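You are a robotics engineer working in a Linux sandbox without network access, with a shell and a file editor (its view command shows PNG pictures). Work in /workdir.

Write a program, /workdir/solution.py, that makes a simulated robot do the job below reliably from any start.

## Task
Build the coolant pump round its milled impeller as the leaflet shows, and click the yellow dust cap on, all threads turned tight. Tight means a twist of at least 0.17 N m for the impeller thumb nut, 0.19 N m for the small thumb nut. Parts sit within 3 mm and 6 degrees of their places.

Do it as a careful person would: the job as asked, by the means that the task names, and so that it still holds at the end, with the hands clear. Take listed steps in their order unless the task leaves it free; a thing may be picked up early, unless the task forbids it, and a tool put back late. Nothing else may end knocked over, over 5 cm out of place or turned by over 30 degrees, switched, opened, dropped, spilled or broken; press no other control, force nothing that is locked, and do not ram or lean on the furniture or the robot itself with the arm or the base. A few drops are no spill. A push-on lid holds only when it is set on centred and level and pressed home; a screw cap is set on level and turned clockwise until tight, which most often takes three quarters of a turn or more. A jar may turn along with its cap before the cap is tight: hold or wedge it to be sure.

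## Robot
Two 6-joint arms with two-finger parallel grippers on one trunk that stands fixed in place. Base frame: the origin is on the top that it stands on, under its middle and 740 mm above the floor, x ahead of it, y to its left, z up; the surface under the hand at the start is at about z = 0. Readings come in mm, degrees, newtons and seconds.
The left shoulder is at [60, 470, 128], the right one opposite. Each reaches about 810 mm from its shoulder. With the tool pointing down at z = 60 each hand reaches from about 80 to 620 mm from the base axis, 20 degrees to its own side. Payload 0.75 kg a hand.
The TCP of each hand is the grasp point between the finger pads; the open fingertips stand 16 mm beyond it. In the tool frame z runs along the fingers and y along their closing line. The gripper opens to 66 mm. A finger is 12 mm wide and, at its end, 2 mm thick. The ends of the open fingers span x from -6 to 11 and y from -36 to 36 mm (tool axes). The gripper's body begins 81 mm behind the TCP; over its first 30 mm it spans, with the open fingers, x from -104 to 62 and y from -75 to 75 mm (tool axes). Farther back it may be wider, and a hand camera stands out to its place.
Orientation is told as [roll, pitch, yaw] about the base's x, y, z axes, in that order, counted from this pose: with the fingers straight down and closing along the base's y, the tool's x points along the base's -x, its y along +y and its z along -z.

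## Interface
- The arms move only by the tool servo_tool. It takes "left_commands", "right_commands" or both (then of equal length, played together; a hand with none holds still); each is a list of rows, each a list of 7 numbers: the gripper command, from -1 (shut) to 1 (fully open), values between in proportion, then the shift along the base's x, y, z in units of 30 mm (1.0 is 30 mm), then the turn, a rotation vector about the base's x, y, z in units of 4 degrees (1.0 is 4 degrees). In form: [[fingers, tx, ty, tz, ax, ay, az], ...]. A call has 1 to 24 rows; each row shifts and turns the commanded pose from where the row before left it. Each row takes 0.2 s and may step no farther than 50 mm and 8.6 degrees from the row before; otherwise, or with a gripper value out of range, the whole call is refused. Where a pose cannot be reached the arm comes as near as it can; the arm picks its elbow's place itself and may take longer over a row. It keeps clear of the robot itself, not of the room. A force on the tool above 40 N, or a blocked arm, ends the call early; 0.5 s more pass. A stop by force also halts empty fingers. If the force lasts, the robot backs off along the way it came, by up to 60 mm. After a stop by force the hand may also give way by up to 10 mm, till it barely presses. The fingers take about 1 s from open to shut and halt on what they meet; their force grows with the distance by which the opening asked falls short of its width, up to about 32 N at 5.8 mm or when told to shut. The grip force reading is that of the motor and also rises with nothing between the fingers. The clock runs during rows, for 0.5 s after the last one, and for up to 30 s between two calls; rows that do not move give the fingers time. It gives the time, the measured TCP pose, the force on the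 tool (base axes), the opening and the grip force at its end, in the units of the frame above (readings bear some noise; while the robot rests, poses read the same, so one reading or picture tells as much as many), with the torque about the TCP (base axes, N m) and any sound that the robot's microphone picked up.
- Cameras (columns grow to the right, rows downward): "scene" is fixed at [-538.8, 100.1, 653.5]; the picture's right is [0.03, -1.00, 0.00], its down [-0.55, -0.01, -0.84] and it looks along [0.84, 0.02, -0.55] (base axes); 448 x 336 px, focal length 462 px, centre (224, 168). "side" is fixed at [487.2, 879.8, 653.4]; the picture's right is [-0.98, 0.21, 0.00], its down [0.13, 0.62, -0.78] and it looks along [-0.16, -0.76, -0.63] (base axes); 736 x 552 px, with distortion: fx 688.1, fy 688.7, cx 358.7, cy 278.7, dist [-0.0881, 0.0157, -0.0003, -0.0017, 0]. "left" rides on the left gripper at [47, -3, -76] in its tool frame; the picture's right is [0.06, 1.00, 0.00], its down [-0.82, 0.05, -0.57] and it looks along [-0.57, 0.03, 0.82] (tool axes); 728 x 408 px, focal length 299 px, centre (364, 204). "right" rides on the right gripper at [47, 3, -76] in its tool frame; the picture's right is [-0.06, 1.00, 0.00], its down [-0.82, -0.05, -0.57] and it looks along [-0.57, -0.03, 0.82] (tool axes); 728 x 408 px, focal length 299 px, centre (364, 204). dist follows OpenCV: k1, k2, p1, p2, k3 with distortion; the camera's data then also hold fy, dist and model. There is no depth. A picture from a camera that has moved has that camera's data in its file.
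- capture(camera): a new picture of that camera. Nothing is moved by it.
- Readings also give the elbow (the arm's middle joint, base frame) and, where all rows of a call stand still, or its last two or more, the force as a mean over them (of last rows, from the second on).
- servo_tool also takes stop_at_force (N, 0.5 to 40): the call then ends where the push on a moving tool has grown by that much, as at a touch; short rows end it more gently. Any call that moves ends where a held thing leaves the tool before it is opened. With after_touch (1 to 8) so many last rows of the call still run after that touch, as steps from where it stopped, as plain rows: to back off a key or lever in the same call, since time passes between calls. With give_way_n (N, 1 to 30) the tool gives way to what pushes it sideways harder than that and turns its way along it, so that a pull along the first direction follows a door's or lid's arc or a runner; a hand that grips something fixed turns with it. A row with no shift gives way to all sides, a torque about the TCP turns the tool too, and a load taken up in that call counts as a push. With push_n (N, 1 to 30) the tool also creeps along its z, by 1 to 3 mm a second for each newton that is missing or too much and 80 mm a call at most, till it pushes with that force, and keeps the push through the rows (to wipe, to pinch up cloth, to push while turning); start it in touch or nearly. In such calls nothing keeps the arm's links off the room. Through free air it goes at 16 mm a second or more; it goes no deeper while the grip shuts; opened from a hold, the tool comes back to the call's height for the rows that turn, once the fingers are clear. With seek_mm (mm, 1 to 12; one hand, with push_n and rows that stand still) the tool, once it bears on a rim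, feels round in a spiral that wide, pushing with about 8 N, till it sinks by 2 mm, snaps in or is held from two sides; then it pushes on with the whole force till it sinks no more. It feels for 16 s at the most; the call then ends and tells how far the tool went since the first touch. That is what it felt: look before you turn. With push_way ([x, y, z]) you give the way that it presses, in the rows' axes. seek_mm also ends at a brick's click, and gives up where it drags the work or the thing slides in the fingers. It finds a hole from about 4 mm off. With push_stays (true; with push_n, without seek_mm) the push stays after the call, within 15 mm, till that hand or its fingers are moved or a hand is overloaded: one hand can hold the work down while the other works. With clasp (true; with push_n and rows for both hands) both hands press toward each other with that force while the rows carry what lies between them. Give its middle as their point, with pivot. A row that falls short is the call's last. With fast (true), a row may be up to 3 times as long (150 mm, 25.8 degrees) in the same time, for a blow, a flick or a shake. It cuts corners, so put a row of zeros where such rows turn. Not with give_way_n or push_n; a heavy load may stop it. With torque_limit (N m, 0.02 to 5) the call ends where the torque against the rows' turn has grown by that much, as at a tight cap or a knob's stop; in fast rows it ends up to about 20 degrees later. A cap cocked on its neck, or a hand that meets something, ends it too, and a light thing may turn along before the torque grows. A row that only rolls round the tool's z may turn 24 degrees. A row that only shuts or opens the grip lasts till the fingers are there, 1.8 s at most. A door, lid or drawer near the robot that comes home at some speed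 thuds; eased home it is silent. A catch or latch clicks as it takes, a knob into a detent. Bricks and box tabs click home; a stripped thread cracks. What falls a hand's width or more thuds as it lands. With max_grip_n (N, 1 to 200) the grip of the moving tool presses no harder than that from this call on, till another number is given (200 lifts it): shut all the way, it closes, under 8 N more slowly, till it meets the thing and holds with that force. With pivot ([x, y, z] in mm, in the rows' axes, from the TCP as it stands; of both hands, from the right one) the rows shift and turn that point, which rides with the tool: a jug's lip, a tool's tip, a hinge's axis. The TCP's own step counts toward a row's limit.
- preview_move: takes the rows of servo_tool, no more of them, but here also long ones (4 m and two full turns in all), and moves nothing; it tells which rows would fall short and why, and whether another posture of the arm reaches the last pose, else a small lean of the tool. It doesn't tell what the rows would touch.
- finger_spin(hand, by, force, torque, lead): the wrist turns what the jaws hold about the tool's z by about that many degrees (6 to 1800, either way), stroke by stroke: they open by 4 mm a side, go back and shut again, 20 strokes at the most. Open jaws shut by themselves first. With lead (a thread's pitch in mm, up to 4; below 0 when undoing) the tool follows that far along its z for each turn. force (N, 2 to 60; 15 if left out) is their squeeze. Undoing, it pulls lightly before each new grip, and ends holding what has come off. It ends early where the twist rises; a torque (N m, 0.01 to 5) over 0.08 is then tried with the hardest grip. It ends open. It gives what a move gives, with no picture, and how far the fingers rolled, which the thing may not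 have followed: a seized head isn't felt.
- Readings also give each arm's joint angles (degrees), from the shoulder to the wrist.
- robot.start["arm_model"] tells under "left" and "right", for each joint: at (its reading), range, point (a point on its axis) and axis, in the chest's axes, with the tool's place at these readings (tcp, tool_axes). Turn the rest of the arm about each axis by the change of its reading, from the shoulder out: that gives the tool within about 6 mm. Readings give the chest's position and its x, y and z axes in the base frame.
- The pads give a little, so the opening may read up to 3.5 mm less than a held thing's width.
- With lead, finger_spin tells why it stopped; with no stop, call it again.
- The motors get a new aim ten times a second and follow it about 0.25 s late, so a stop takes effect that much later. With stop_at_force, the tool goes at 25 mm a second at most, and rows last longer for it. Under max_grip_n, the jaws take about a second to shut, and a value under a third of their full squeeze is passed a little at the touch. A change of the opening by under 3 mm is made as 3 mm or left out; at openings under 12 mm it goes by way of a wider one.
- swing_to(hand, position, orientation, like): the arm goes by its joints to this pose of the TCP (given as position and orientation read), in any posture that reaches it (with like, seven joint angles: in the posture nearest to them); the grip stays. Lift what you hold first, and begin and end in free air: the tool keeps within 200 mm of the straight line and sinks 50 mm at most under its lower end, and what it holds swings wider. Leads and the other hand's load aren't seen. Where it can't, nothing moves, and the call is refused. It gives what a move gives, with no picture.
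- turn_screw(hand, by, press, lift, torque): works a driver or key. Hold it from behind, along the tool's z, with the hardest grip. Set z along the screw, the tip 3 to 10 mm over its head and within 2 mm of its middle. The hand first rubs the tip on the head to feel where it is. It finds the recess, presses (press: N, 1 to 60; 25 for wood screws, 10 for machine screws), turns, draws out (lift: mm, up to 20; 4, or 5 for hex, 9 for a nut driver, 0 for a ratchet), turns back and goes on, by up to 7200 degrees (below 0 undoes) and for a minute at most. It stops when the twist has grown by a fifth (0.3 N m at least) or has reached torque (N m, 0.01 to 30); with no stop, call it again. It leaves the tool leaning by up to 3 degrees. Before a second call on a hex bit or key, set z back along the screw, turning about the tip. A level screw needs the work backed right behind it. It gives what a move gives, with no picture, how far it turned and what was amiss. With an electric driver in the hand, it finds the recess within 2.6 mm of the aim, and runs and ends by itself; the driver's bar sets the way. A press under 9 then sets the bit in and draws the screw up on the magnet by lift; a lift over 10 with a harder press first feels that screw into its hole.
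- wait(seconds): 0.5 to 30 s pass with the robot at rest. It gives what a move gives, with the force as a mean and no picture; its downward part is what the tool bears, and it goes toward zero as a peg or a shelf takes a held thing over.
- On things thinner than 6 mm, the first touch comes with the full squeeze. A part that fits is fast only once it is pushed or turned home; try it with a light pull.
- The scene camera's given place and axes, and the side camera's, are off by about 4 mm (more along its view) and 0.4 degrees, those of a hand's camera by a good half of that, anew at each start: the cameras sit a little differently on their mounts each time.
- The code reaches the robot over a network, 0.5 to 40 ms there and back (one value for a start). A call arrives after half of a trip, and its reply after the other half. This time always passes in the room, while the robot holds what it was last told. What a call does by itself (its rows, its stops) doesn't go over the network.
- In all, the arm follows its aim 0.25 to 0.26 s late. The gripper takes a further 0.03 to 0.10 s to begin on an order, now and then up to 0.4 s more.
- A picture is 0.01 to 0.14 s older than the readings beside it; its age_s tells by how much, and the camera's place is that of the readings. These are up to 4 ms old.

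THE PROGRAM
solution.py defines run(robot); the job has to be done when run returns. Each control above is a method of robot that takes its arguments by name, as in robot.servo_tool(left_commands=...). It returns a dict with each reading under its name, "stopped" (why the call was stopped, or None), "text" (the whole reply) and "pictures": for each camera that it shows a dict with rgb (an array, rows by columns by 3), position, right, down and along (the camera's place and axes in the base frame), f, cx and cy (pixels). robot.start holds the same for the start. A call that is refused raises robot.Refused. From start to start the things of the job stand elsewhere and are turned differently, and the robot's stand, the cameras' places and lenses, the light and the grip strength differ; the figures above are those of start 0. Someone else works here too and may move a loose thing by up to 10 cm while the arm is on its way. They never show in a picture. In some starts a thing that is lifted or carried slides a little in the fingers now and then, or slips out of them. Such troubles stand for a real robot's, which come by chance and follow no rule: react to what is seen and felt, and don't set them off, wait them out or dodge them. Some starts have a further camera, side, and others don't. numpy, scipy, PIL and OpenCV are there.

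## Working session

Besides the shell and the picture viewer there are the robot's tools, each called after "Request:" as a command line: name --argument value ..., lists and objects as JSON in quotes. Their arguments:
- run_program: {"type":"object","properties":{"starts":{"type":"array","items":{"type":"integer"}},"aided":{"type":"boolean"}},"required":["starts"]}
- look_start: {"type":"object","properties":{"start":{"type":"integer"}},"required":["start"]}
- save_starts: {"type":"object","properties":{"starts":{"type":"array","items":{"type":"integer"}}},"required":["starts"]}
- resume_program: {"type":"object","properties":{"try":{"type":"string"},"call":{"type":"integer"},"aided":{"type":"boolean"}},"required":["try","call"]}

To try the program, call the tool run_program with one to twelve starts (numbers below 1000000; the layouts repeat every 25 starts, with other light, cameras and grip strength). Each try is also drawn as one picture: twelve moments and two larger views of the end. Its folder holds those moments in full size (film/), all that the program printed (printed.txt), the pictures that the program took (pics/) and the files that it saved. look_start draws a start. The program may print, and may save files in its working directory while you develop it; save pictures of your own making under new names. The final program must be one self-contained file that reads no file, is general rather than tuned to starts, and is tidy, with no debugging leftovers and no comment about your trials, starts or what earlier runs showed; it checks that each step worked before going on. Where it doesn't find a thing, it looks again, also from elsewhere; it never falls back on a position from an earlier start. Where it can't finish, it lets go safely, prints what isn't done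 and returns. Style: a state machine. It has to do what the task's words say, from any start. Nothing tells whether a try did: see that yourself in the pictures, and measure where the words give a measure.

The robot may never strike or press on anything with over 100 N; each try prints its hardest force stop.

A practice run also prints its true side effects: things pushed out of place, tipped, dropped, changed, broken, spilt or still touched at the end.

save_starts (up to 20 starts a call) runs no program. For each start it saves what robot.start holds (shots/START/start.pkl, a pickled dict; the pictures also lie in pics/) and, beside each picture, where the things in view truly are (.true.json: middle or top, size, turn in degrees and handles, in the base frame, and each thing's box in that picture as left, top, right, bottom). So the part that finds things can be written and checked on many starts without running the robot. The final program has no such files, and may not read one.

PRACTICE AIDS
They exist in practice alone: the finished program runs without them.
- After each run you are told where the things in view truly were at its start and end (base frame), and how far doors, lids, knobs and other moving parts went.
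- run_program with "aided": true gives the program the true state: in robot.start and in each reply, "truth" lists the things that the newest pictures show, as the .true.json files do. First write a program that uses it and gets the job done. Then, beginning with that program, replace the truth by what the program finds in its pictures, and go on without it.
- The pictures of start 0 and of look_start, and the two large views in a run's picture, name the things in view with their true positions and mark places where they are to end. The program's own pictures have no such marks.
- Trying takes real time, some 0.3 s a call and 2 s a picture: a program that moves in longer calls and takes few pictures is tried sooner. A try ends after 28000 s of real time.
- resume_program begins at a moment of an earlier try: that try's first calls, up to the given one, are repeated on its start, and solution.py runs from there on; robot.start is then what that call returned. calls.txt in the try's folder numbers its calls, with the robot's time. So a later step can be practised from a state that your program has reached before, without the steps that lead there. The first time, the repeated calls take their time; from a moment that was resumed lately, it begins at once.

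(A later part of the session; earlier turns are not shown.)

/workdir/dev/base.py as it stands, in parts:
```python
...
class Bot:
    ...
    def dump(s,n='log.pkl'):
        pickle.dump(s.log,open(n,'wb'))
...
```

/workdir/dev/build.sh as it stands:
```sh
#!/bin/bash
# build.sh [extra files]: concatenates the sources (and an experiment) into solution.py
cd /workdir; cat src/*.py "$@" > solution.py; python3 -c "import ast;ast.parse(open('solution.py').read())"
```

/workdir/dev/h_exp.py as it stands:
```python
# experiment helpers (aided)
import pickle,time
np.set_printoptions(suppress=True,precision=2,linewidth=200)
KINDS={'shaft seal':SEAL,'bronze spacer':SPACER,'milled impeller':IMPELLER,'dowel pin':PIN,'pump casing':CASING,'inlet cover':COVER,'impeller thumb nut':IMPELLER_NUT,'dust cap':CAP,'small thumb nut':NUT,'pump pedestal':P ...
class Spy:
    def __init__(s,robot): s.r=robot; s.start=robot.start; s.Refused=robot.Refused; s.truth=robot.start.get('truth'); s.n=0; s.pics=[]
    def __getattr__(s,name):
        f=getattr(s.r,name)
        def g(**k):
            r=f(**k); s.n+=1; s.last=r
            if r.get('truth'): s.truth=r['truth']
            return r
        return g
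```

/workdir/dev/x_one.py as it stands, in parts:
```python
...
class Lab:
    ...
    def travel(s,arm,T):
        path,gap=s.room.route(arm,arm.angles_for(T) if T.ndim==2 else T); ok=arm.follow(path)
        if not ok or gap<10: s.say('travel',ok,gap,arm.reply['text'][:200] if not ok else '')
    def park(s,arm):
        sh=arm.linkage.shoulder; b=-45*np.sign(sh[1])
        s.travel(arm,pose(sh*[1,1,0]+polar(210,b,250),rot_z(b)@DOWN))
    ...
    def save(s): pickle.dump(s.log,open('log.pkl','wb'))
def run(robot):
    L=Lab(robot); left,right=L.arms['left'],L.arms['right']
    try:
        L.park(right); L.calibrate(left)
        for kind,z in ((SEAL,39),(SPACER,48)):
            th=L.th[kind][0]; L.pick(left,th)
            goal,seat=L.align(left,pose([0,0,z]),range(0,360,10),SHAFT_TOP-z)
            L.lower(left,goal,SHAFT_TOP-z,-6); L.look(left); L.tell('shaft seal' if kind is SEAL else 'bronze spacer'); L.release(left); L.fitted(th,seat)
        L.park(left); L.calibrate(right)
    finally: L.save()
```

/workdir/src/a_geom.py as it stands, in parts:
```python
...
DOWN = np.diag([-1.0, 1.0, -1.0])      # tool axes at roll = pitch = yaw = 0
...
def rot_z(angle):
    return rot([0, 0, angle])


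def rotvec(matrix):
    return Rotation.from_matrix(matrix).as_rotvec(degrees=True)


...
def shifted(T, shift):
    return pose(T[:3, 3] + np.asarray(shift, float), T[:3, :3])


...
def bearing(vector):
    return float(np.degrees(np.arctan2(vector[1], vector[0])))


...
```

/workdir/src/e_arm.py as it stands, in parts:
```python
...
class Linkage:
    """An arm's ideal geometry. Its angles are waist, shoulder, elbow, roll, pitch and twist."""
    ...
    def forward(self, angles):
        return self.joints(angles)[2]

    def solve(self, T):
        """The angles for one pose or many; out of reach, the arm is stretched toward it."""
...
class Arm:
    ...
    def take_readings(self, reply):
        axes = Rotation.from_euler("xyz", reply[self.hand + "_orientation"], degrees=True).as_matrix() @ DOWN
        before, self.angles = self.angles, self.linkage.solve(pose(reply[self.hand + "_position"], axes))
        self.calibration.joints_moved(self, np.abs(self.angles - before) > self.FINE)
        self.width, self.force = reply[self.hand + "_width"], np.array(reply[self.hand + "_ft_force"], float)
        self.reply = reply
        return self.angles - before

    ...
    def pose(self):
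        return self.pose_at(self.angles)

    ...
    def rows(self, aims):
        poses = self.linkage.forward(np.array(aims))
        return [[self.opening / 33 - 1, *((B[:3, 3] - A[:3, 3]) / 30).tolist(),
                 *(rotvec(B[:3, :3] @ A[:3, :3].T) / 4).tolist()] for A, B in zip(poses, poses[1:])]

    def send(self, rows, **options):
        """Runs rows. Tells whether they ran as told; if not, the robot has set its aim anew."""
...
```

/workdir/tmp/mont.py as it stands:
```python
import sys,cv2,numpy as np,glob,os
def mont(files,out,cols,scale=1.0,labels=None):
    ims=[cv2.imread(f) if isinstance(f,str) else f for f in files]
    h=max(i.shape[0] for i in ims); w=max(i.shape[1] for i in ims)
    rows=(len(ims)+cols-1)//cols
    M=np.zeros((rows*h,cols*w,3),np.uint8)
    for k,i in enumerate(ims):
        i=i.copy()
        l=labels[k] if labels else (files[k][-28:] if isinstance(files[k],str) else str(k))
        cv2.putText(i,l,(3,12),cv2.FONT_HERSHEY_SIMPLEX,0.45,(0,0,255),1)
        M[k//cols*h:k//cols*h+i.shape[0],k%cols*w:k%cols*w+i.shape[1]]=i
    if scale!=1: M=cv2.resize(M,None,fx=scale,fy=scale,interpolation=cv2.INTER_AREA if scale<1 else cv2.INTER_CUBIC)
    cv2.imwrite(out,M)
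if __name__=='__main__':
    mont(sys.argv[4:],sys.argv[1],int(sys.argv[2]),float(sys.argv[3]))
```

```bash
cd /workdir && cut -c1-150 runs/008_start14/printed.txt | grep -v "^  *\[" | head -90
```

```text
mount True
mount True
[3]  ped share 0.82 n 168 surprise 0.6 [-4.04 -3.26  0.7  -0.48  1.03 -4.46]
[5]  ped share 0.79 n 164 surprise 3.7 [ 0.05  4.07 -0.27 -0.45 -0.01  0.01]
[8]  ped share 0.85 n 166 surprise 5.3 [ 0.51  1.39 -0.07  0.15 -0.33  0.06]
[8] offsets [ 0.24  0.15 -0.05 -0.59 -1.03 -3.94] [210.05 -22.18] -135.20718805071843
[8]  choose (np.float64(6.893024068878559), array([[-0.5 ,  0.87,  0.  ,  1.85],
[11]  spot shaft seal share 0.76 [-2.48 -3.27 -0.49  0.04 -0.02 -0.  ]
[13]  spot shaft seal share 0.72 [ 0.08  0.11  0.65 -0.02 -0.01 -0.  ]
[16]  after descent [ 1.35  0.87 -3.16 -0.18  0.4   0.09]
[22]  settled 2 5 [-0.5   1.48  2.37 -0.26 -0.   -0.02]
[23]  gripped 27.3 10.2 [ 1.2 -4.8  6.2]
[24]  held share 0.65 grip at [ 5.81  0.02 13.12] axis [-0.44  1.1 ] step [ 0.12 -0.22 -0.23 -0.14  0.68 -0.  ] w 27.3
[26]  held share 0.72 grip at [ 5.73  0.03 13.28] axis [0.19 0.28] step [ 0.09 -0.07 -0.16 -0.13 -1.02 -0.  ] w 27.3
[26]  choose (np.float64(-0.19808514439825817), array([[-0.64, -0.77,  0.  ,  0.  ],
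[29]  held share 0.68 grip at [ 5.8   0.04 13.44] axis [0.15 0.  ] step [-0.01  0.07 -0.16  0.17 -0.22  0.  ] w 27.3
[29]  ped share 0.82 n 87 surprise 4.9 [-0.87 -0.26 -0.21  0.13  0.19 -0.01]
[32]  ped share 0.82 n 93 surprise 1.1 [-0.28 -0.07 -0.01  0.09  0.03 -0.  ]
[32]  off [1.04 0.33 5.57] [-0.32 -0.09 -0.15]
[34]  ped share 0.81 n 97 surprise 1.2 [-0.22 -0.11  0.29 -0.02  0.11  0.04]
[34]  off [-0.58  0.15  1.79] [-0.05  0.34 -0.07]
[36]  ped share 0.82 n 98 surprise 1.2 [-0.08 -0.01 -0.12  0.06  0.05 -0.08]
[36]  off [-0.85  0.11  0.85] [ 0.07  0.3  -0.13]
[38]  ped share 0.81 n 97 surprise 0.3 [ 0.15  0.03  0.2   0.02 -0.01  0.03]
[38]  off [ 0.26 -1.02  2.87] [ 0.28  0.15 -0.15]
[40]  ped share 0.83 n 91 surprise 0.9 [-0.07 -0.11 -0.16 -0.08  0.14  0.03]
[40]  off [1.33 1.09 5.87] [-0.52 -0.14 -0.15]
[42]  ped share 0.80 n 104 surprise 0.4 [-0.01 -0.1  -0.02  0.03 -0.05 -0.02]
[42]  off [-1.11 -1.45  2.23] [ 0.25 -0.17  0.15]
[44]  ped share 0.79 n 105 surprise 0.3 [-0.    0.05  0.16  0.05  0.02 -0.03]
[44]  off [-1.01 -1.67  0.68] [ 0.37 -0.11  0.17]
[46]   lower 60.4 [ 0.44 -0.86 59.46] [ 1.  -6.5  5.8] 27.3
[47]   lower 55.5 [ 0.89  0.48 56.57] [ 1.5 -6.5  6. ] 27.3
[48]   lower 52.6 [ 0.06 -0.48 53.66] [ 1.1 -0.8  4.2] 27.3
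[49]   lower 49.7 [-0.54  0.28 48.47] [ 0.7 -0.8  2.9] 27.3
[50]   lower 44.5 [ 0.82 -0.47 45.57] [ 0.8 -5.   5.5] 27.3
[51]   lower 41.6 [ 0.49  0.93 39.07] [  7.9 -21.4   1.4] 27.3
[52]   lower 35.1 [-0.64  0.11 37.95] [ 1.6 -5.1  5.8] 27.3
[53]   lower 34.0 [-0.63  0.43 30.09] [0.  0.1 4.9] 27.3
[54]   lower 26.0 [ 0.55 -0.17 24.78] [ 1.8 -6.2  5. ] 27.3
[55]   lower 20.8 [-0.27 -0.19 21.35] [ 2.8 -6.8  4.7] 27.3
[56]   lower 17.4 [-0.36 -0.18 19.46] [ 0.7 -2.9  5.7] 27.3
[57]   lower 15.5 [-0.28 -0.12 14.96] [ 1.2 -5.2  5.1] 27.3
[58]   lower 11.0 [-0.3   0.33 10.79] [ 1.7 -3.   5. ] 27.3
[59]   lower 6.8 [-0.12  0.56  6.67] [ 0.6 -2.   4.3] 27.3
[60]   lower 2.6 [-0.   -0.24  1.96] [ 1.4 -3.6  6.5] 27.3
[61]   lower -2.0 [-0.   -0.38  0.36] [  2.4 -10.9  13.5] 27.3
[62]   lower -3.6 [ 0.09 -0.35  0.36] [-1.3  2.1 14.4] 27.3
[63]   lower -3.6 [ 0.04 -0.42  0.35] [ 2.2 -3.1 19.2] 27.3
[64]    truth  shaft seal [-0.  0. 45.] yaw -5.0 tilt 0 [40.0, 49.0]
[67]    truth released shaft seal [-0.  0. 45.] yaw -5.0 tilt 0 [40.0, 49.0]
[67]  choose (np.float64(11.894973261362082), array([[ 0.5 , -0.87,  0.  , -1.85],
[69]  spot bronze spacer share 0.83 [-3.11 -1.26 -0.2   0.    0.01 -0.  ]
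[71]  spot bronze spacer share 0.78 [ 0.97 -1.07  1.86 -0.02 -0.03 -0.  ]
[73]  after descent [-0.67  0.01 -3.5  -0.03  0.04 -0.34]
[77]  settled 1 4 [ 0.03  0.01  0.15  0.48 -0.53 -0.06]
[78]  gripped 20.0 22.2 [ 1.  -7.   0.2]
[79]  held share 0.81 grip at [ 4.6   0.07 15.23] axis [ 0.35 -1.21] step [-0.01 -0.19  0.17  0.62  1.07  0.  ] w 20.0
[81]  held share 0.85 grip at [ 4.61  0.01 15.23] axis [ 0.27 -0.82] step [ 0.08  0.03 -0.    0.12 -0.37  0.  ] w 20.0
[81]  choose (np.float64(2.3739646633596116), array([[ 0.64,  0.77,  0.  ,  0.  ],
[83]  held share 0.79 grip at [ 4.61  0.01 15.45] axis [ 0.1  -0.74] step [ 0.01 -0.01 -0.22 -0.1  -0.15  0.  ] w 20.0
[83]  ped share 0.76 n 115 surprise 1.0 [-0.16  0.24  0.07  0.07 -0.1  -0.02]
[86]  ped share 0.77 n 115 surprise 0.5 [ 0.11 -0.02 -0.03  0.07 -0.04 -0.04]
[86]  off [-0.69 -0.44  5.27] [-0.25 -0.2  -0.25]
[88]  ped share 0.78 n 121 surprise 1.0 [-0.21  0.13  0.21  0.1   0.01  0.02]
[88]  off [ 0.07 -1.02  2.61] [-0.02  0.13  0.03]
[90]  ped share 0.78 n 117 surprise 0.5 [-0.18 -0.03  0.09  0.02  0.06 -0.02]
[90]  off [ 0.39 -0.55  2.29] [-0.04  0.13  0.04]
[92]  ped share 0.76 n 110 surprise 0.2 [-0.07  0.01 -0.    0.02  0.02  0.04]
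[92]  off [0.5  2.17 2.3 ] [-0.21 -0.27  0.02]
[94]  ped share 0.74 n 108 surprise 0.2 [-0.1   0.04  0.04 -0.   -0.01  0.02]
[94]  off [0.95 1.73 2.27] [-0.18 -0.04  0.01]
[96]  ped share 0.76 n 123 surprise 0.3 [-0.06  0.09 -0.07  0.    0.05  0.  ]
[96]  off [-0.66 -1.48  1.23] [0.7  0.19 0.  ]
[98]  ped share 0.76 n 123 surprise 1.1 [ 0.12 -0.1   0.09  0.08  0.   -0.01]
[98]  off [-0.49 -1.38  3.45] [-0.09 -0.02  0.02]
[100]   lower 50.4 [-0.08 -0.05 50.2 ] [-1.1  2.7  2.6] 20.0
[101]   lower 46.2 [ 0.44 -1.6  48.59] [ 1.3 -2.3  5.3] 20.0
[102]   lower 44.6 [-0.87 -1.38 44.61] [ 0.9 -3.   5.3] 20.0
[103]   lower 40.6 [ 0.33  0.97 38.59] [ 0.6 -4.1  6. ] 20.0
[104]   lower 34.6 [-0.21  0.47 34.2 ] [ 0.9 -5.5  5.2] 20.0
[105]   lower 30.2 [-0.4   0.37 28.39] [ 2.5 -6.2  4.6] 20.0
[106]   lower 24.4 [-0.4   0.27 27.89] [ 2.  -2.5  7.3] 20.0
[107]   lower 23.9 [-0.44  0.17 20.8 ] [ 0.2 -0.4  4.5] 20.0
[108]   lower 16.8 [-0.58  0.26 15.8 ] [ 1.2 -3.9  5.3] 20.0
[109]   lower 11.8 [-0.45  0.24 14.2 ] [ 0.9 -0.4  8.3] 20.0
[110]   lower 10.2 [-0.44  0.65  7.7 ] [-0.1 -0.7  7.2] 20.0
[111]   lower 3.7 [-0.33  0.77  3.08] [-4.9 11.7  5.4] 20.0
[112]   lower -0.9 [-0.   -0.22  1.28] [-1.4  0.  13.5] 20.0
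[113]   lower -2.7 [ 0.68 -2.07 -1.62] [ 1.  -6.2 12.7] 20.0
```

```bash
cd /workdir && cat > tmp/fr2.py <<'E'
import sys; sys.path.insert(0,'/workdir/dev')
from lib import *
log=pickle.load(open(f'runs/007_start14/log.pkl','rb'))
hand,spot,rec=log[1]
A=np.array([r[0] for r in rec]); Q=np.array([r[1] for r in rec])
for i in range(1,len(A)): print(i,'told',A[i]-A[i-1],'moved',Q[i]-Q[i-1],'lead',A[i]-Q[i], rec[i][2])
E
python3 tmp/fr2.py; python3 - <<'E'
import pickle
s=pickle.load(open('/workdir/shots/14/start.pkl','rb')); print(s['text'][:1500]); print(s['left_joint angles'],s['left_position'],s['left_orientation'])
E
```

```text
1 told [0. 0. 0. 0. 0. 0.] moved [ 0.01 -0.07  0.12 -0.   -0.15  0.01] lead [ 0.28  0.56 -1.68  0.09  1.13  0.43] [-6.  13.4 -3.5]
2 told [0. 0. 0. 0. 0. 0.] moved [ 0.02  0.07 -0.14  0.    0.06  0.02] lead [ 0.26  0.48 -1.55  0.09  1.07  0.41] [-4.6 11.3 -3.7]
3 told [-0.05 -0.29  0.15 -0.07 -0.09 -0.07] moved [ 0.01  0.01 -0.15  0.    0.24  0.02] lead [ 0.2   0.18 -1.24  0.01  0.74  0.32] [-7.3 17.7 -6.8]
4 told [-0.05 -0.29  0.15 -0.07 -0.09 -0.07] moved [ 0.    0.01 -0.1   0.    0.2   0.  ] lead [ 0.15 -0.11 -0.99 -0.06  0.45  0.24] [-7.1 17.5 -7.1]
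5 told [-0.05 -0.29  0.15 -0.07 -0.09 -0.07] moved [-0.02 -0.03 -0.01 -0.   -0.06 -0.02] lead [ 0.12 -0.37 -0.82 -0.14  0.43  0.19] [0.  1.2 0.2]
6 told [-0.05 -0.29  0.15 -0.07 -0.09 -0.07] moved [ 0.04  0.   -0.   -0.1   0.    0.04] lead [ 0.03 -0.66 -0.67 -0.11  0.34  0.07] [-1.9  3.2 -1.2]
7 told [-0.05 -0.29  0.15 -0.07 -0.09 -0.07] moved [ 0.01  0.04 -0.07 -0.   -0.27  0.  ] lead [-0.03 -0.98 -0.45 -0.19  0.52 -0.01] [  6.2 -12.7   5.2]
8 told [-0.05 -0.29  0.15 -0.08 -0.09 -0.08] moved [-0.08  0.02  0.   -0.    0.08 -0.07] lead [-0.   -1.29 -0.31 -0.26  0.36 -0.01] [ 3.9 -9.   1.5]
9 told [-0.05 -0.29  0.15 -0.08 -0.09 -0.08] moved [-0.03 -0.03  0.05  0.   -0.02  0.07] lead [-0.02 -1.55 -0.2  -0.34  0.29 -0.15] [  4.5 -10.3   1.4]
10 told [-0.05 -0.29  0.15 -0.08 -0.09 -0.08] moved [-0.03 -0.07  0.27 -0.4  -0.09 -0.04] lead [-0.04 -1.77 -0.32 -0.01  0.29 -0.19] [  9.2 -19.5   4.2]
11 told [-0.05 -0.29  0.15 -0.08 -0.09 -0.08] moved [-0.03 -0.08  0.26 -0.   -0.28 -0.03] lead [-0.06 -1.98 -0.43 -0.09  0.49 -0.24] [  4.7 -11.9  -0.7]
12 told [-0.05 -0.29  0.15 -0.08 -0.09 -0.08] moved [-0.01 -0.21 -0.06 -0.    0.17 -0.01] lead [-0.1  -2.06 -0.22 -0.16  0.23 -0.3 ] [  6.3 -14.   -0.1]
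13 told [-0.05 -0.29  0.15 -0.07 -0.09 -0.07] moved [-0.1  -0.65  0.64 -0.21 -0.49 -0.1 ] lead [-0.05 -1.7  -0.71 -0.03  0.63 -0.27] [  8.8 -19.5   4.7]
14 told [-0.05 -0.29  0.15 -0.07 -0.09 -0.07] moved [-0.01 -0.01 -0.02 -0.    0.03 -0.01] lead [-0.09 -1.98 -0.54 -0.1   0.51 -0.34] [  4.3 -10.8  -0.6]
15 told [-0.05 -0.29  0.15 -0.07 -0.09 -0.07] moved [-0.06 -0.05  0.01  0.    0.34  0.05] lead [-0.08 -2.21 -0.4  -0.18  0.09 -0.46] [ 0.5 -0.3 -7.5]
16 told [-0.05 -0.29  0.15 -0.07 -0.09 -0.07] moved [-0.   -0.8   0.25 -0.11 -0.45 -0.4 ] lead [-0.13 -1.7  -0.5  -0.15  0.45 -0.13] [  8.2 -19.7   6.2]
17 told [ 0.05  0.29 -0.15  0.07  0.09  0.07] moved [-0.02 -0.11  0.32 -0.   -0.2  -0.02] lead [-0.06 -1.3  -0.96 -0.07  0.74 -0.04] [ 2.1 -6.3 -2. ]
18 told [ 0.05  0.29 -0.15  0.07  0.09  0.07] moved [-0.   -0.02 -0.   -0.    0.12 -0.  ] lead [-0.01 -0.99 -1.11  0.    0.7   0.04] [ 1.6 -4.8 -1.2]
19 told [ 0.05  0.29 -0.15  0.07  0.09  0.07] moved [ 0.   -0.   -0.02  0.    0.02 -0.  ] lead [ 0.04 -0.7  -1.24  0.08  0.77  0.12] [ 2.5 -5.3 -0.4]
20 told [ 0.05  0.29 -0.15  0.07  0.09  0.07] moved [-0.02  0.06 -0.13  0.3   0.07 -0.02] lead [ 0.11 -0.47 -1.27 -0.15  0.78  0.21] [-1.5  5.3 -3.8]
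21 told [ 0.05  0.29 -0.15  0.08  0.09  0.08] moved [ 0.11  0.06 -0.29 -0.1   0.33  0.11] lead [ 0.05 -0.24 -1.13  0.02  0.54  0.18] [-6.  13.9 -5.9]
22 told [ 0.05  0.29 -0.15  0.08  0.09  0.08] moved [ 0.03 -0.09  0.07  0.2  -0.08  0.03] lead [ 0.07  0.14 -1.35 -0.1   0.71  0.22] [-5.7 15.1 -6.2]
23 told [ 0.05  0.29 -0.15  0.08  0.09  0.08] moved [-0.04  0.23 -0.61  0.1   0.37 -0.03] lead [ 0.15  0.19 -0.9  -0.13  0.43  0.33] [-6.8 18.4 -6.5]
24 told [ 0.05  0.29 -0.15  0.08  0.09  0.08] moved [-0.   -0.06  0.1  -0.   -0.14 -0.01] lead [ 0.21  0.54 -1.14 -0.05  0.65  0.41] [-1.9  3.4  2.6]
25 told [ 0.05  0.29 -0.15  0.08  0.09  0.08] moved [ 0.03  0.51 -0.21  0.    0.19  0.43] lead [ 0.23  0.31 -1.09  0.02  0.55  0.05] [-7.7 18.1 -6.4]
26 told [ 0.05  0.29 -0.15  0.07  0.09  0.07] moved [ 0.14  0.18 -0.16  0.    0.08  0.15] lead [ 0.14  0.42 -1.08  0.09  0.56 -0.02] [-5.   9.5 -1.9]
27 told [ 0.05  0.29 -0.15  0.07  0.09  0.07] moved [ 0.02  0.51 -0.25  0.    0.15  0.02] lead [ 0.17  0.2  -0.98  0.16  0.5   0.04] [-8.6 18.  -6.5]
28 told [ 0.05  0.29 -0.15  0.07  0.09  0.07] moved [ 0.13  0.13 -0.14  0.    0.01  0.03] lead [ 0.09  0.36 -0.99  0.24  0.58  0.09] [-4.4 10.2 -1. ]
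29 told [ 0.05  0.29 -0.15  0.07  0.09  0.07] moved [ 0.15  0.4  -0.07  0.01  0.08  0.05] lead [-0.01  0.25 -1.06  0.31  0.59  0.11] [-8.4 18.5 -7. ]
30 told [ 0.05  0.29 -0.15  0.07  0.09  0.07] moved [ 0.    0.14 -0.06  0.    0.02  0.  ] lead [ 0.04  0.4  -1.15  0.38  0.66  0.19] [-5.2 12.6 -2.7]
31 told [-0.9 -2.8  1.7 -1.1 -1.2 -1.1] moved [-0.92 -0.19  0.32 -0.32 -0.53 -0.82] lead [ 0.06 -2.21  0.22 -0.4  -0.01 -0.09] [  8.5 -20.    3.7]
32 told [0. 0. 0. 0. 0. 0.] moved [-0.   -0.12  0.1  -0.1  -0.08 -0.  ] lead [ 0.06 -2.09  0.12 -0.3   0.07 -0.09] [  7.6 -19.5   4.8]
33 told [ 0.9  2.8 -1.7  1.1  1.2  1.1] moved [ 0.84  0.59 -0.69  0.62  0.79  0.75] lead [ 0.12  0.12 -0.89  0.18  0.48  0.26] [-7.5 18.4 -5.8]
34 told [0. 0. 0. 0. 0. 0.] moved [ 0.04  0.04  0.03  0.   -0.07  0.04] lead [ 0.08  0.08 -0.92  0.18  0.55  0.22] [-7.6 16.5 -5.6]
35 told [-0.9 -2.8  1.7 -1.1 -1.2 -1.1] moved [-0.68 -0.64  0.72 -0.82 -0.57 -0.59] lead [-0.14 -2.08  0.05 -0.1  -0.08 -0.29] [  8.6 -19.9   4.6]
36 told [0. 0. 0. 0. 0. 0.] moved [-0.03 -0.03  0.01 -0.    0.02 -0.03] lead [-0.11 -2.05  0.05 -0.1  -0.1  -0.26] [  8.3 -19.1   4.8]
37 told [ 0.9  2.8 -1.7  1.1  1.2  1.1] moved [ 0.81  0.39 -0.3   0.72  0.29  0.71] lead [-0.01  0.36 -1.36  0.28  0.81  0.13] [-7.4 17.9 -6.8]
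38 told [0. 0. 0. 0. 0. 0.] moved [ 0.01  0.01  0.    0.   -0.01  0.01] lead [-0.03  0.35 -1.36  0.28  0.82  0.12] [-8.3 17.3 -6.2]
39 told [ 0.06  0.06 -0.06  0.06  0.06  0.06] moved [ 0.01  0.2  -0.29  0.    0.19  0.02] lead [ 0.02  0.21 -1.13  0.34  0.69  0.16] [-8.5 18.3 -6.5]
40 told [ 0.06  0.06 -0.06  0.06  0.06  0.06] moved [ 0.09  0.05 -0.08  0.    0.03  0.09] lead [-0.01  0.22 -1.1   0.39  0.72  0.13] [-4.7  8.5 -3.1]
41 told [ 0.06  0.06 -0.06  0.06  0.06  0.06] moved [ 0.02  0.1  -0.1   0.    0.01  0.02] lead [ 0.03  0.18 -1.06  0.45  0.77  0.18] [-8.3 17.9 -5.4]
42 told [ 0.06  0.06 -0.06  0.06  0.06  0.06] moved [ 0.04  0.04 -0.05  0.5  -0.    0.05] lead [ 0.05  0.19 -1.07  0.01  0.83  0.19] [-4.9 10.5 -3.2]
43 told [ 0.06  0.06 -0.06  0.06  0.06  0.06] moved [ 0.01  0.03 -0.05  0.    0.02  0.01] lead [ 0.11  0.22 -1.08  0.07  0.87  0.24] [-5.5 13.4 -3.2]
44 told [ 0.06  0.06 -0.06  0.06  0.06  0.06] moved [ 0.    0.24 -0.31  0.01  0.47  0.01] lead [ 0.16  0.04 -0.82  0.12  0.46  0.29] [-7.1 15.6 -5.3]
time: 0.0
left_position: [300.2, 470.6, 313.5]
left_orientation: [0.1, 0.4, -0.1]
left_ft_force: [0.2, 0.6, 0.0]
left_wrist_torque: [0.03, 0.03, 0.0]
left_width: 66.1
left_grasp_force: 0.2
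left_joint angles: [0.0, -20.0, 0.0, 94.0, -0.2, 106.5, -0.2]
left_elbow: [12.9, 470.1, 430.1]
right_position: [282.7, -213.8, 317.9]
right_orientation: [-0.2, 0.2, 0.1]
right_ft_force: [-0.3, -0.3, 0.6]
right_wrist_torque: [-0.05, 0.05, -0.01]
right_width: 66.1
right_grasp_force: 0.1
right_joint angles: [49.0, -1.1, 0.0, 73.9, 0.1, 107.5, 48.9]
right_elbow: [96.1, -429.1, 429.0]
chest position: [0.0, -0.2, 128.1]
chest axes: [[1.0, 0.0004, 0.0], [-0.0004, 1.0, 0.0], [0.0, 0.0, 1.0]]
[0.0, -20.0, 0.0, 94.0, -0.2, 106.5, -0.2] [300.2, 470.6, 313.5] [0.1, 0.4, -0.1]
```

```bash
cd /workdir && cp dev/x_one.py dev/x_lab.py && python3 - <<'E'
s=open('/workdir/dev/x_lab.py').read(); i=s.index('def run(robot):'); open('/workdir/dev/x_lab.py','w').write(s[:i]); open('/workdir/dev/x_one.py','w').write(s[i:])
E
cat > dev/x_fric2.py <<'E'
def run(robot):
    L=Lab(robot); arm,right=L.arms['left'],L.arms['right']; L.park(right)
    c=L.ped.T[:3,3]; b=bearing(c-arm.linkage.shoulder)
    L.travel(arm,pose(c+[0,0,165],rot_z(b)@DOWN)); rec=[]
    cur=arm.angles+arm.lead
    def step(tag,d,n=1,rest=0,**o):
        nonlocal cur
        d=np.array(d,float); arm.send(arm.rows([cur]+[cur+d*(k+1)/n for k in range(n)]+[cur+d]*rest),**o); cur=cur+d; note(tag)
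    def note(tag):
        r=arm.reply; rec.append((tag,cur.copy(),arm.angles.copy(),r['left_joint angles'],arm.force.copy(),r['left_wrist_torque'],r['time'],r['left_position'],r['left_orientation']))
    I=np.eye(6); note('start')
    for k in range(4): step('zero',0*I[0])
    for k in range(2): arm.take_readings(L.robot.wait(seconds=1)); note('wait')
    for j,d in((4,.1),(3,.1),(0,.06),(2,.15),(1,.25)):
        for sg,n in((1,8),(-1,14),(1,8)):
            for k in range(n): step(f'j{j}',I[j]*d*sg)
    J=arm.linkage.solve(shifted(arm.linkage.forward(cur),[0,0,-1]))-cur
    for rep in range(4):
        step('up',-J*30,3); step('down',J*30,3); step('zero',0*J)
    for rep in range(4):
        step('up',-J*30,3); step('downslow',J*30,10); step('zero',0*J)
    for k in range(12): step('d2',J*2)
    for k in range(2): arm.take_readings(L.robot.wait(seconds=1)); note('wait')
    pickle.dump((rec,arm.linkage.shoulder),open('log.pkl','wb'))
E
dev/build.sh dev/h_exp.py dev/x_lab.py dev/x_fric2.py && python3 tmp/fake.py 14
```

```text
mount True
mount True
```

Request:
run_program --starts '[14]' --aided true

```text
start 14: the program ran to its end; ended at 164 s after 196 calls; force stops 0; side effects: none; picture: runs/009_start14/film.png
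truly, at the start (base frame, mm): shaft seal middle [84.0, 21.0, 5.0], turned 111.0 degrees; bronze spacer middle [107.0, 183.0, 5.0], turned 159.0 degrees; milled impeller middle [330.0, 192.0, 16.0], turned 78.0 degrees; dowel pin middle [7.0, -196.0, 24.0], turned -100.0 degrees; dowel pin middle [-2.0, -245.0, 24.0], turned -100.0 degrees; pump casing middle [436.0, 81.0, 20.0], turned -7.0 degrees; inlet cover middle [181.0, -279.0, 19.0], turned 166.0 degrees; impeller thumb nut middle [332.0, -151.0, 11.0], turned -36.0 degrees; dust cap middle [59.0, -332.0, 7.0], turned 148.0 degrees; small thumb nut middle [236.0, 247.0, 8.0], turned 94.0 degrees; small thumb nut middle [-89.0, -153.0, 8.0], turned -49.0 degrees; small thumb nut middle [-106.0, -360.0, 8.0], turned 151.0 degrees; pump pedestal middle [205.0, -21.0, 51.0], turned -135.0 degrees; leaflet middle [573.0, -198.0, 133.0], turned -135.0 degrees; dowel holder middle [2.0, -220.0, 10.0], turned -100.0 degrees
truly, at the end (base frame, mm): shaft seal middle [84.0, 21.0, 5.0], turned 111.0 degrees; bronze spacer middle [107.0, 183.0, 5.0], turned 159.0 degrees; milled impeller middle [330.0, 192.0, 16.0], turned 78.0 degrees; dowel pin middle [7.0, -196.0, 24.0], turned -100.0 degrees; dowel pin middle [-2.0, -245.0, 24.0], turned -100.0 degrees; pump casing middle [436.0, 81.0, 20.0], turned -7.0 degrees; inlet cover middle [181.0, -279.0, 19.0], turned 166.0 degrees; impeller thumb nut middle [332.0, -151.0, 11.0], turned -36.0 degrees; dust cap middle [59.0, -332.0, 7.0], turned 148.0 degrees; small thumb nut middle [236.0, 247.0, 8.0], turned 94.0 degrees; small thumb nut middle [-89.0, -153.0, 8.0], turned -49.0 degrees; small thumb nut middle [-106.0, -360.0, 8.0], turned 151.0 degrees; pump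 pedestal middle [205.0, -21.0, 51.0], turned -135.0 degrees; dowel holder middle [2.0, -220.0, 10.0], turned -100.0 degrees; leaflet middle [573.0, -198.0, 133.0], turned -135.0 degrees
mount True
mount True
```

```bash
cd /workdir && cat > tmp/fr3.py <<'E'
import sys; sys.path.insert(0,'/workdir/dev')
from lib import *
rec,sh=pickle.load(open(f'runs/009_start14/log.pkl','rb'))
st=pickle.load(open('shots/14/start.pkl','rb')); lk=Linkage(st['arm_model']['left'],np.array(st['chest position']))
kp=np.array([43,265,227,10.4,37,10.4])
def tau(q,F,M):
    T=lk.forward(q); out=[]
    for i in range(6):
        U=lk.forward(q+np.eye(6)[i]*.01); out.append((np.dot(F,U[:3,3]-T[:3,3])/1000+np.dot(M,np.radians(rotvec(U[:3,:3]@T[:3,:3].T))))/np.radians(.01))
    return np.array(out)
a0,q0=rec[0][1],rec[0][2]
a,b=int(sys.argv[1]),int(sys.argv[2])
for i,(tag,cur,q,ja,F,M,t,p,o) in list(enumerate(rec))[a:b]:
    print(i,tag[:5].ljust(5),'aim',cur-a0,'q',q-q0,'tau',-tau(q,F,np.array(M)))
E
python3 tmp/fr3.py 0 70 | sed 's/  */ /g'
```

```text
0 start aim [0. 0. 0. 0. 0. 0.] q [0. 0. 0. 0. 0. 0.] tau [-0.27 -2.91 -5.95 -0.18 -4.31 0.03]
1 zero aim [0. 0. 0. 0. 0. 0.] q [-0.01 -0.02 0.01 -0. -0.09 -0.01] tau [-0.28 -1.97 -5.28 -0.13 -4.18 0.02]
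2 zero aim [0. 0. 0. 0. 0. 0.] q [-0.02 0.04 -0.1 -0. -0.03 -0.02] tau [-0.42 -2.35 -5.19 -0.19 -3.9 0.02]
3 zero aim [0. 0. 0. 0. 0. 0.] q [-0.02 0.05 -0.13 0. -0.12 -0.02] tau [-0.18 -1.25 -4.39 -0.11 -3.69 -0.02]
4 zero aim [0. 0. 0. 0. 0. 0.] q [-0.02 0.11 -0.24 -0. -0.06 -0.02] tau [ 0.09 -1.61 -4.36 0.02 -3.48 0.04]
5 wait aim [0. 0. 0. 0. 0. 0.] q [-0.03 0.09 -0.24 -0. -0.16 -0.03] tau [-0.38 -1.41 -3.91 -0.16 -3.13 0.05]
6 wait aim [0. 0. 0. 0. 0. 0.] q [-0.06 0.1 -0.25 -0. -0.15 -0.06] tau [-0.03 -0.49 -2.41 -0.04 -2.25 0.01]
7 j4 aim [0. 0. 0. 0. 0.1 0. ] q [-0.07 0.11 -0.27 0. -0.24 0.03] tau [-0.19 0.87 0.33 -0.1 -0.36 0. ]
8 j4 aim [0. 0. 0. 0. 0.2 0. ] q [-0.08 0.19 -0.36 0. -0.22 0.02] tau [ 0.19 0.64 -0.16 0.07 -0.66 -0.02]
9 j4 aim [0. 0. 0. 0. 0.3 0. ] q [-0.13 0.2 -0.24 0. -0.37 -0.03] tau [-0.47 2.47 3.1 -0.21 1.38 0.03]
10 j4 aim [0. 0. 0. 0. 0.4 0. ] q [-0.24 0.22 -0.29 -0. 0.06 -0.04] tau [ 0.13 -2.25 -5.77 0.12 -4.1 -0.05]
11 j4 aim [0. 0. 0. 0. 0.5 0. ] q [-0.24 0.25 -0.37 -0. 0.12 -0.04] tau [-0.41 -2.28 -5.57 -0.08 -3.9 -0.05]
12 j4 aim [0. 0. 0. 0. 0.6 0. ] q [-0.24 0.28 -0.42 -0. 0.14 -0.04] tau [ 0.29 0.44 -0.6 0.17 -0.88 -0.03]
13 j4 aim [0. 0. 0. 0. 0.7 0. ] q [-0.24 0.28 -0.4 -0. 0.12 -0.04] tau [ 0.36 0.76 -0.24 0.26 -0.73 -0.02]
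14 j4 aim [0. 0. 0. 0. 0.8 0. ] q [-0.24 0.27 -0.37 -0. 0.1 -0.04] tau [ 0.25 0.31 -0.39 0.14 -0.57 -0.02]
15 j4 aim [0. 0. 0. 0. 0.7 0. ] q [-0.24 0.27 -0.35 -0. 0.08 -0.04] tau [ 0.01 0.71 -0.24 0.07 -0.69 -0.03]
16 j4 aim [0. 0. 0. 0. 0.6 0. ] q [-0.24 0.27 -0.33 -0. 0.06 -0.04] tau [ 0.29 0.55 -0.22 0.19 -0.55 -0.03]
17 j4 aim [0. 0. 0. 0. 0.5 0. ] q [-0.24 0.37 -0.47 -0. 0.21 -0.04] tau [-0.18 0.76 -0.15 -0.01 -0.63 -0.01]
18 j4 aim [0. 0. 0. 0. 0.4 0. ] q [-0.24 0.37 -0.45 -0. 0.19 -0.04] tau [-0.05 0.53 -0.29 -0.01 -0.61 -0.04]
19 j4 aim [0. 0. 0. 0. 0.3 0. ] q [-0.25 0.3 -0.4 -0. 0.1 -0.05] tau [-0.18 -3.15 -6.07 -0.04 -3.88 -0.07]
20 j4 aim [0. 0. 0. 0. 0.2 0. ] q [-0.27 0.33 -0.45 -0. -0.28 -0.07] tau [-0.19 2.16 2.83 -0.05 1.33 0.04]
21 j4 aim [0. 0. 0. 0. 0.1 0. ] q [-0.28 0.34 -0.29 -0. -0.46 -0.08] tau [0.06 0.9 0.99 0.01 0.26 0. ]
22 j4 aim [0. 0. 0. 0. 0. 0.] q [-0.28 0.44 -0.43 -0. -0.31 -0.08] tau [-0.42 1.32 1.18 -0.16 0.25 0. ]
23 j4 aim [ 0. 0. 0. 0. -0.1 0. ] q [-0.28 0.44 -0.41 -0. -0.33 -0.08] tau [-0.09 0.08 -0.81 -0.08 -0.88 -0.03]
24 j4 aim [ 0. 0. 0. 0. -0.2 0. ] q [-0.28 0.37 -0.29 -0. -0.48 -0.08] tau [-0.38 -1.62 -3.4 -0.2 -2.45 -0.02]
25 j4 aim [ 0. 0. 0. 0. -0.3 0. ] q [-0.27 0.36 -0.3 0. -0.66 -0.06] tau [ 0.01 1.17 1.32 -0.03 0.42 0.01]
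26 j4 aim [ 0. 0. 0. 0. -0.4 0. ] q [-0.27 0.39 -0.32 0. -0.66 -0.07] tau [-0.33 1.11 1.03 -0.13 0.18 0. ]
27 j4 aim [ 0. 0. 0. 0. -0.5 0. ] q [-0.27 0.38 -0.3 0. -0.68 -0.07] tau [-0.7 0.88 1.06 -0.27 0.34 0.02]
28 j4 aim [ 0. 0. 0. 0. -0.6 0. ] q [-0.27 0.38 -0.28 0. -0.7 -0.07] tau [ 0.39 -0.82 -2.4 0.18 -1.94 0.02]
29 j4 aim [ 0. 0. 0. 0. -0.5 0. ] q [-0.27 0.41 -0.35 0. -0.67 -0.07] tau [-0.29 -0.66 -1.92 -0.17 -1.57 0.01]
30 j4 aim [ 0. 0. 0. 0. -0.4 0. ] q [-0.28 0.34 -0.21 0. -0.83 -0.07] tau [0.26 1.92 2.6 0.11 1.23 0.01]
31 j4 aim [ 0. 0. 0. 0. -0.3 0. ] q [-0.28 0.43 -0.33 0. -0.71 -0.07] tau [0.22 1.18 2.14 0.1 1.22 0.02]
32 j4 aim [ 0. 0. 0. 0. -0.2 0. ] q [-0.26 0.41 -0.28 0. -0.74 -0.06] tau [0.58 1.57 2.06 0.24 0.91 0.03]
33 j4 aim [ 0. 0. 0. 0. -0.1 0. ] q [-0.27 0.38 -0.2 0. -0.78 -0.07] tau [ 0.52 -1.62 -3.11 0.09 -1.92 0.01]
34 j4 aim [0. 0. 0. 0. 0. 0.] q [-0.2 0.37 -0.19 0. -0.79 0. ] tau [0.3 1.75 2.35 0.02 1.17 0.03]
35 j4 aim [0. 0. 0. 0. 0.1 0. ] q [-0.21 0.46 -0.3 0. -0.66 -0.01] tau [ 0.34 -0.97 -1.57 0.08 -0.81 0.07]
36 j4 aim [0. 0. 0. 0. 0.2 0. ] q [-0.22 0.46 -0.61 -0. 0.16 -0.02] tau [-0.43 -2.84 -6.02 -0.04 -4.06 -0.02]
37 j3 aim [0. 0. 0. 0.1 0.2 0. ] q [-0.22 0.46 -0.68 -0. 0.22 -0.02] tau [-0.07 -2.25 -5.47 0.1 -3.84 0.02]
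38 j3 aim [0. 0. 0. 0.2 0.2 0. ] q [-0.21 0.5 -0.76 -0. 0.26 -0.01] tau [-0.16 0.72 0.21 0.03 -0.3 0.01]
39 j3 aim [0. 0. 0. 0.3 0.2 0. ] q [-0.21 0.49 -0.71 -0. 0.22 -0.01] tau [-0.19 0.88 0.34 -0. -0.27 0.01]
40 j3 aim [0. 0. 0. 0.4 0.2 0. ] q [-0.27 0.48 -0.45 0.4 -0.22 -0.06] tau [-0.56 2.54 3.37 -0.15 1.64 -0.03]
41 j3 aim [0. 0. 0. 0.5 0.2 0. ] q [-0.27 0.45 -0.37 0.4 -0.28 -0.05] tau [-0.37 1.96 2.94 -0.07 1.62 -0.01]
42 j3 aim [0. 0. 0. 0.6 0.2 0. ] q [-0.27 0.45 -0.35 0.4 -0.3 -0.05] tau [ 0.18 1.51 1.37 0.21 0.31 -0.01]
43 j3 aim [0. 0. 0. 0.7 0.2 0. ] q [-0.24 0.47 -0.39 0.5 -0.18 -0.02] tau [ 0.09 -0.11 -0.6 0.09 -0.42 0. ]
44 j3 aim [0. 0. 0. 0.8 0.2 0. ] q [-0.28 0.47 -0.37 0.6 -0.2 -0.05] tau [ 0.2 -1.12 -2.54 0.16 -1.64 -0.03]
45 j3 aim [0. 0. 0. 0.7 0.2 0. ] q [-0.28 0.5 -0.42 0.6 -0.18 -0.06] tau [ 0.21 -0.98 -2.33 0.16 -1.51 0. ]
46 j3 aim [0. 0. 0. 0.6 0.2 0. ] q [-0.28 0.5 -0.44 0.6 -0.16 -0.06] tau [ 0.47 -1.75 -3.82 0.28 -2.49 -0.04]
47 j3 aim [0. 0. 0. 0.5 0.2 0. ] q [-0.29 0.53 -0.48 0.6 -0.14 -0.06] tau [-0.38 -1.49 -3.64 -0.03 -2.48 0. ]
48 j3 aim [0. 0. 0. 0.4 0.2 0. ] q [-0.26 0.52 -0.47 0.5 -0.15 -0.04] tau [ 0.12 1.03 1.58 -0.08 0.88 0. ]
49 j3 aim [0. 0. 0. 0.3 0.2 0. ] q [-0.27 0.49 -0.39 0.5 -0.19 -0.04] tau [-0.22 1.33 1.62 -0.17 0.76 0.01]
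50 j3 aim [0. 0. 0. 0.2 0.2 0. ] q [-0.27 0.48 -0.37 0.5 -0.21 -0.05] tau [-0.41 0.69 1.07 -0.27 0.59 0.02]
51 j3 aim [0. 0. 0. 0.1 0.2 0. ] q [-0.28 0.48 -0.34 0.5 -0.24 -0.06] tau [-0.7 -0.37 -0.83 -0.4 -0.5 -0.02]
52 j3 aim [0. 0. 0. 0. 0.2 0. ] q [-0.29 0.44 -0.26 0. -0.28 0.01] tau [0.41 0.83 0.84 0.06 0.26 0. ]
53 j3 aim [ 0. 0. 0. -0.1 0.2 0. ] q [-0.3 0.43 -0.25 0. -0.29 0. ] tau [-0.38 0.3 0.02 -0.25 -0.28 0.01]
54 j3 aim [ 0. 0. 0. -0.2 0.2 0. ] q [-0.3 0.43 -0.23 0. -0.31 0. ] tau [-0.31 -0.78 -1.69 -0.2 -1.17 -0.01]
55 j3 aim [ 0. 0. 0. -0.3 0.2 0. ] q [-0.3 0.46 -0.27 0. -0.29 -0. ] tau [-0.4 -0.06 -1.19 -0.25 -1.09 -0.02]
56 j3 aim [ 0. 0. 0. -0.4 0.2 0. ] q [-0.3 0.46 -0.29 0. -0.27 -0. ] tau [ 0.06 -0.33 -1.47 -0.07 -1.23 -0.03]
57 j3 aim [ 0. 0. 0. -0.5 0.2 0. ] q [-0.29 0.56 -0.47 -0.5 -0.18 -0.02] tau [ 0.52 -1.36 -2.95 0.1 -2. 0.02]
58 j3 aim [ 0. 0. 0. -0.6 0.2 0. ] q [-0.29 0.56 -0.49 -0.5 -0.16 -0.02] tau [ 0.22 -1.24 -2.95 -0.01 -2.06 0.05]
59 j3 aim [ 0. 0. 0. -0.5 0.2 0. ] q [-0.3 0.58 -0.54 -0.5 -0.14 -0.02] tau [ 0.74 -1.53 -2.94 0.16 -1.93 0. ]
60 j3 aim [ 0. 0. 0. -0.4 0.2 0. ] q [-0.24 0.59 -0.56 -0.5 -0.14 -0.06] tau [ 0.2 0.19 -0.08 0.01 -0.18 0.03]
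61 j3 aim [ 0. 0. 0. -0.3 0.2 0. ] q [-0.24 0.59 -0.56 -0.5 -0.14 -0.06] tau [0.45 0.51 0.37 0.07 0.07 0.03]
62 j3 aim [ 0. 0. 0. -0.2 0.2 0. ] q [-0.22 0.54 -0.45 -0.4 0.01 -0.04] tau [-0.27 -2.4 -4.46 -0.03 -2.77 -0.01]
63 j3 aim [ 0. 0. 0. -0.1 0.2 0. ] q [-0.25 0.51 -0.42 -0.1 -0.09 -0.05] tau [-0.1 1.42 2.06 0. 1.01 -0.03]
64 j3 aim [0. 0. 0. 0. 0.2 0. ] q [-0.25 0.51 -0.38 -0.1 -0.13 -0.05] tau [ 0.02 0.87 1.53 0.11 0.77 -0.02]
65 j3 aim [0. 0. 0. 0.1 0.2 0. ] q [-0.25 0.6 -0.52 -0.1 0.02 -0.05] tau [0.04 0.87 1.46 0.05 0.73 0. ]
66 j3 aim [0. 0. 0. 0.2 0.2 0. ] q [-0.25 0.63 -0.56 -0.1 0.03 -0.06] tau [-0.02 0.01 -0.8 0.11 -0.87 0.01]
67 j0 aim [0.06 0. 0. 0.2 0.2 0. ] q [-0.24 0.54 -0.42 -0.1 -0.13 -0.04] tau [ 0.46 -0.13 0.42 0.27 0.32 0.03]
68 j0 aim [0.12 0. 0. 0.2 0.2 0. ] q [-0.23 0.55 -0.39 -0.1 -0.16 -0.03] tau [0.33 1.56 2.55 0.23 1.37 0.02]
69 j0 aim [0.18 0. 0. 0.2 0.2 0. ] q [-0.14 0.58 -0.47 -0.1 -0.12 0.06] tau [0.56 2.37 3.71 0.32 2.05 0.02]
```

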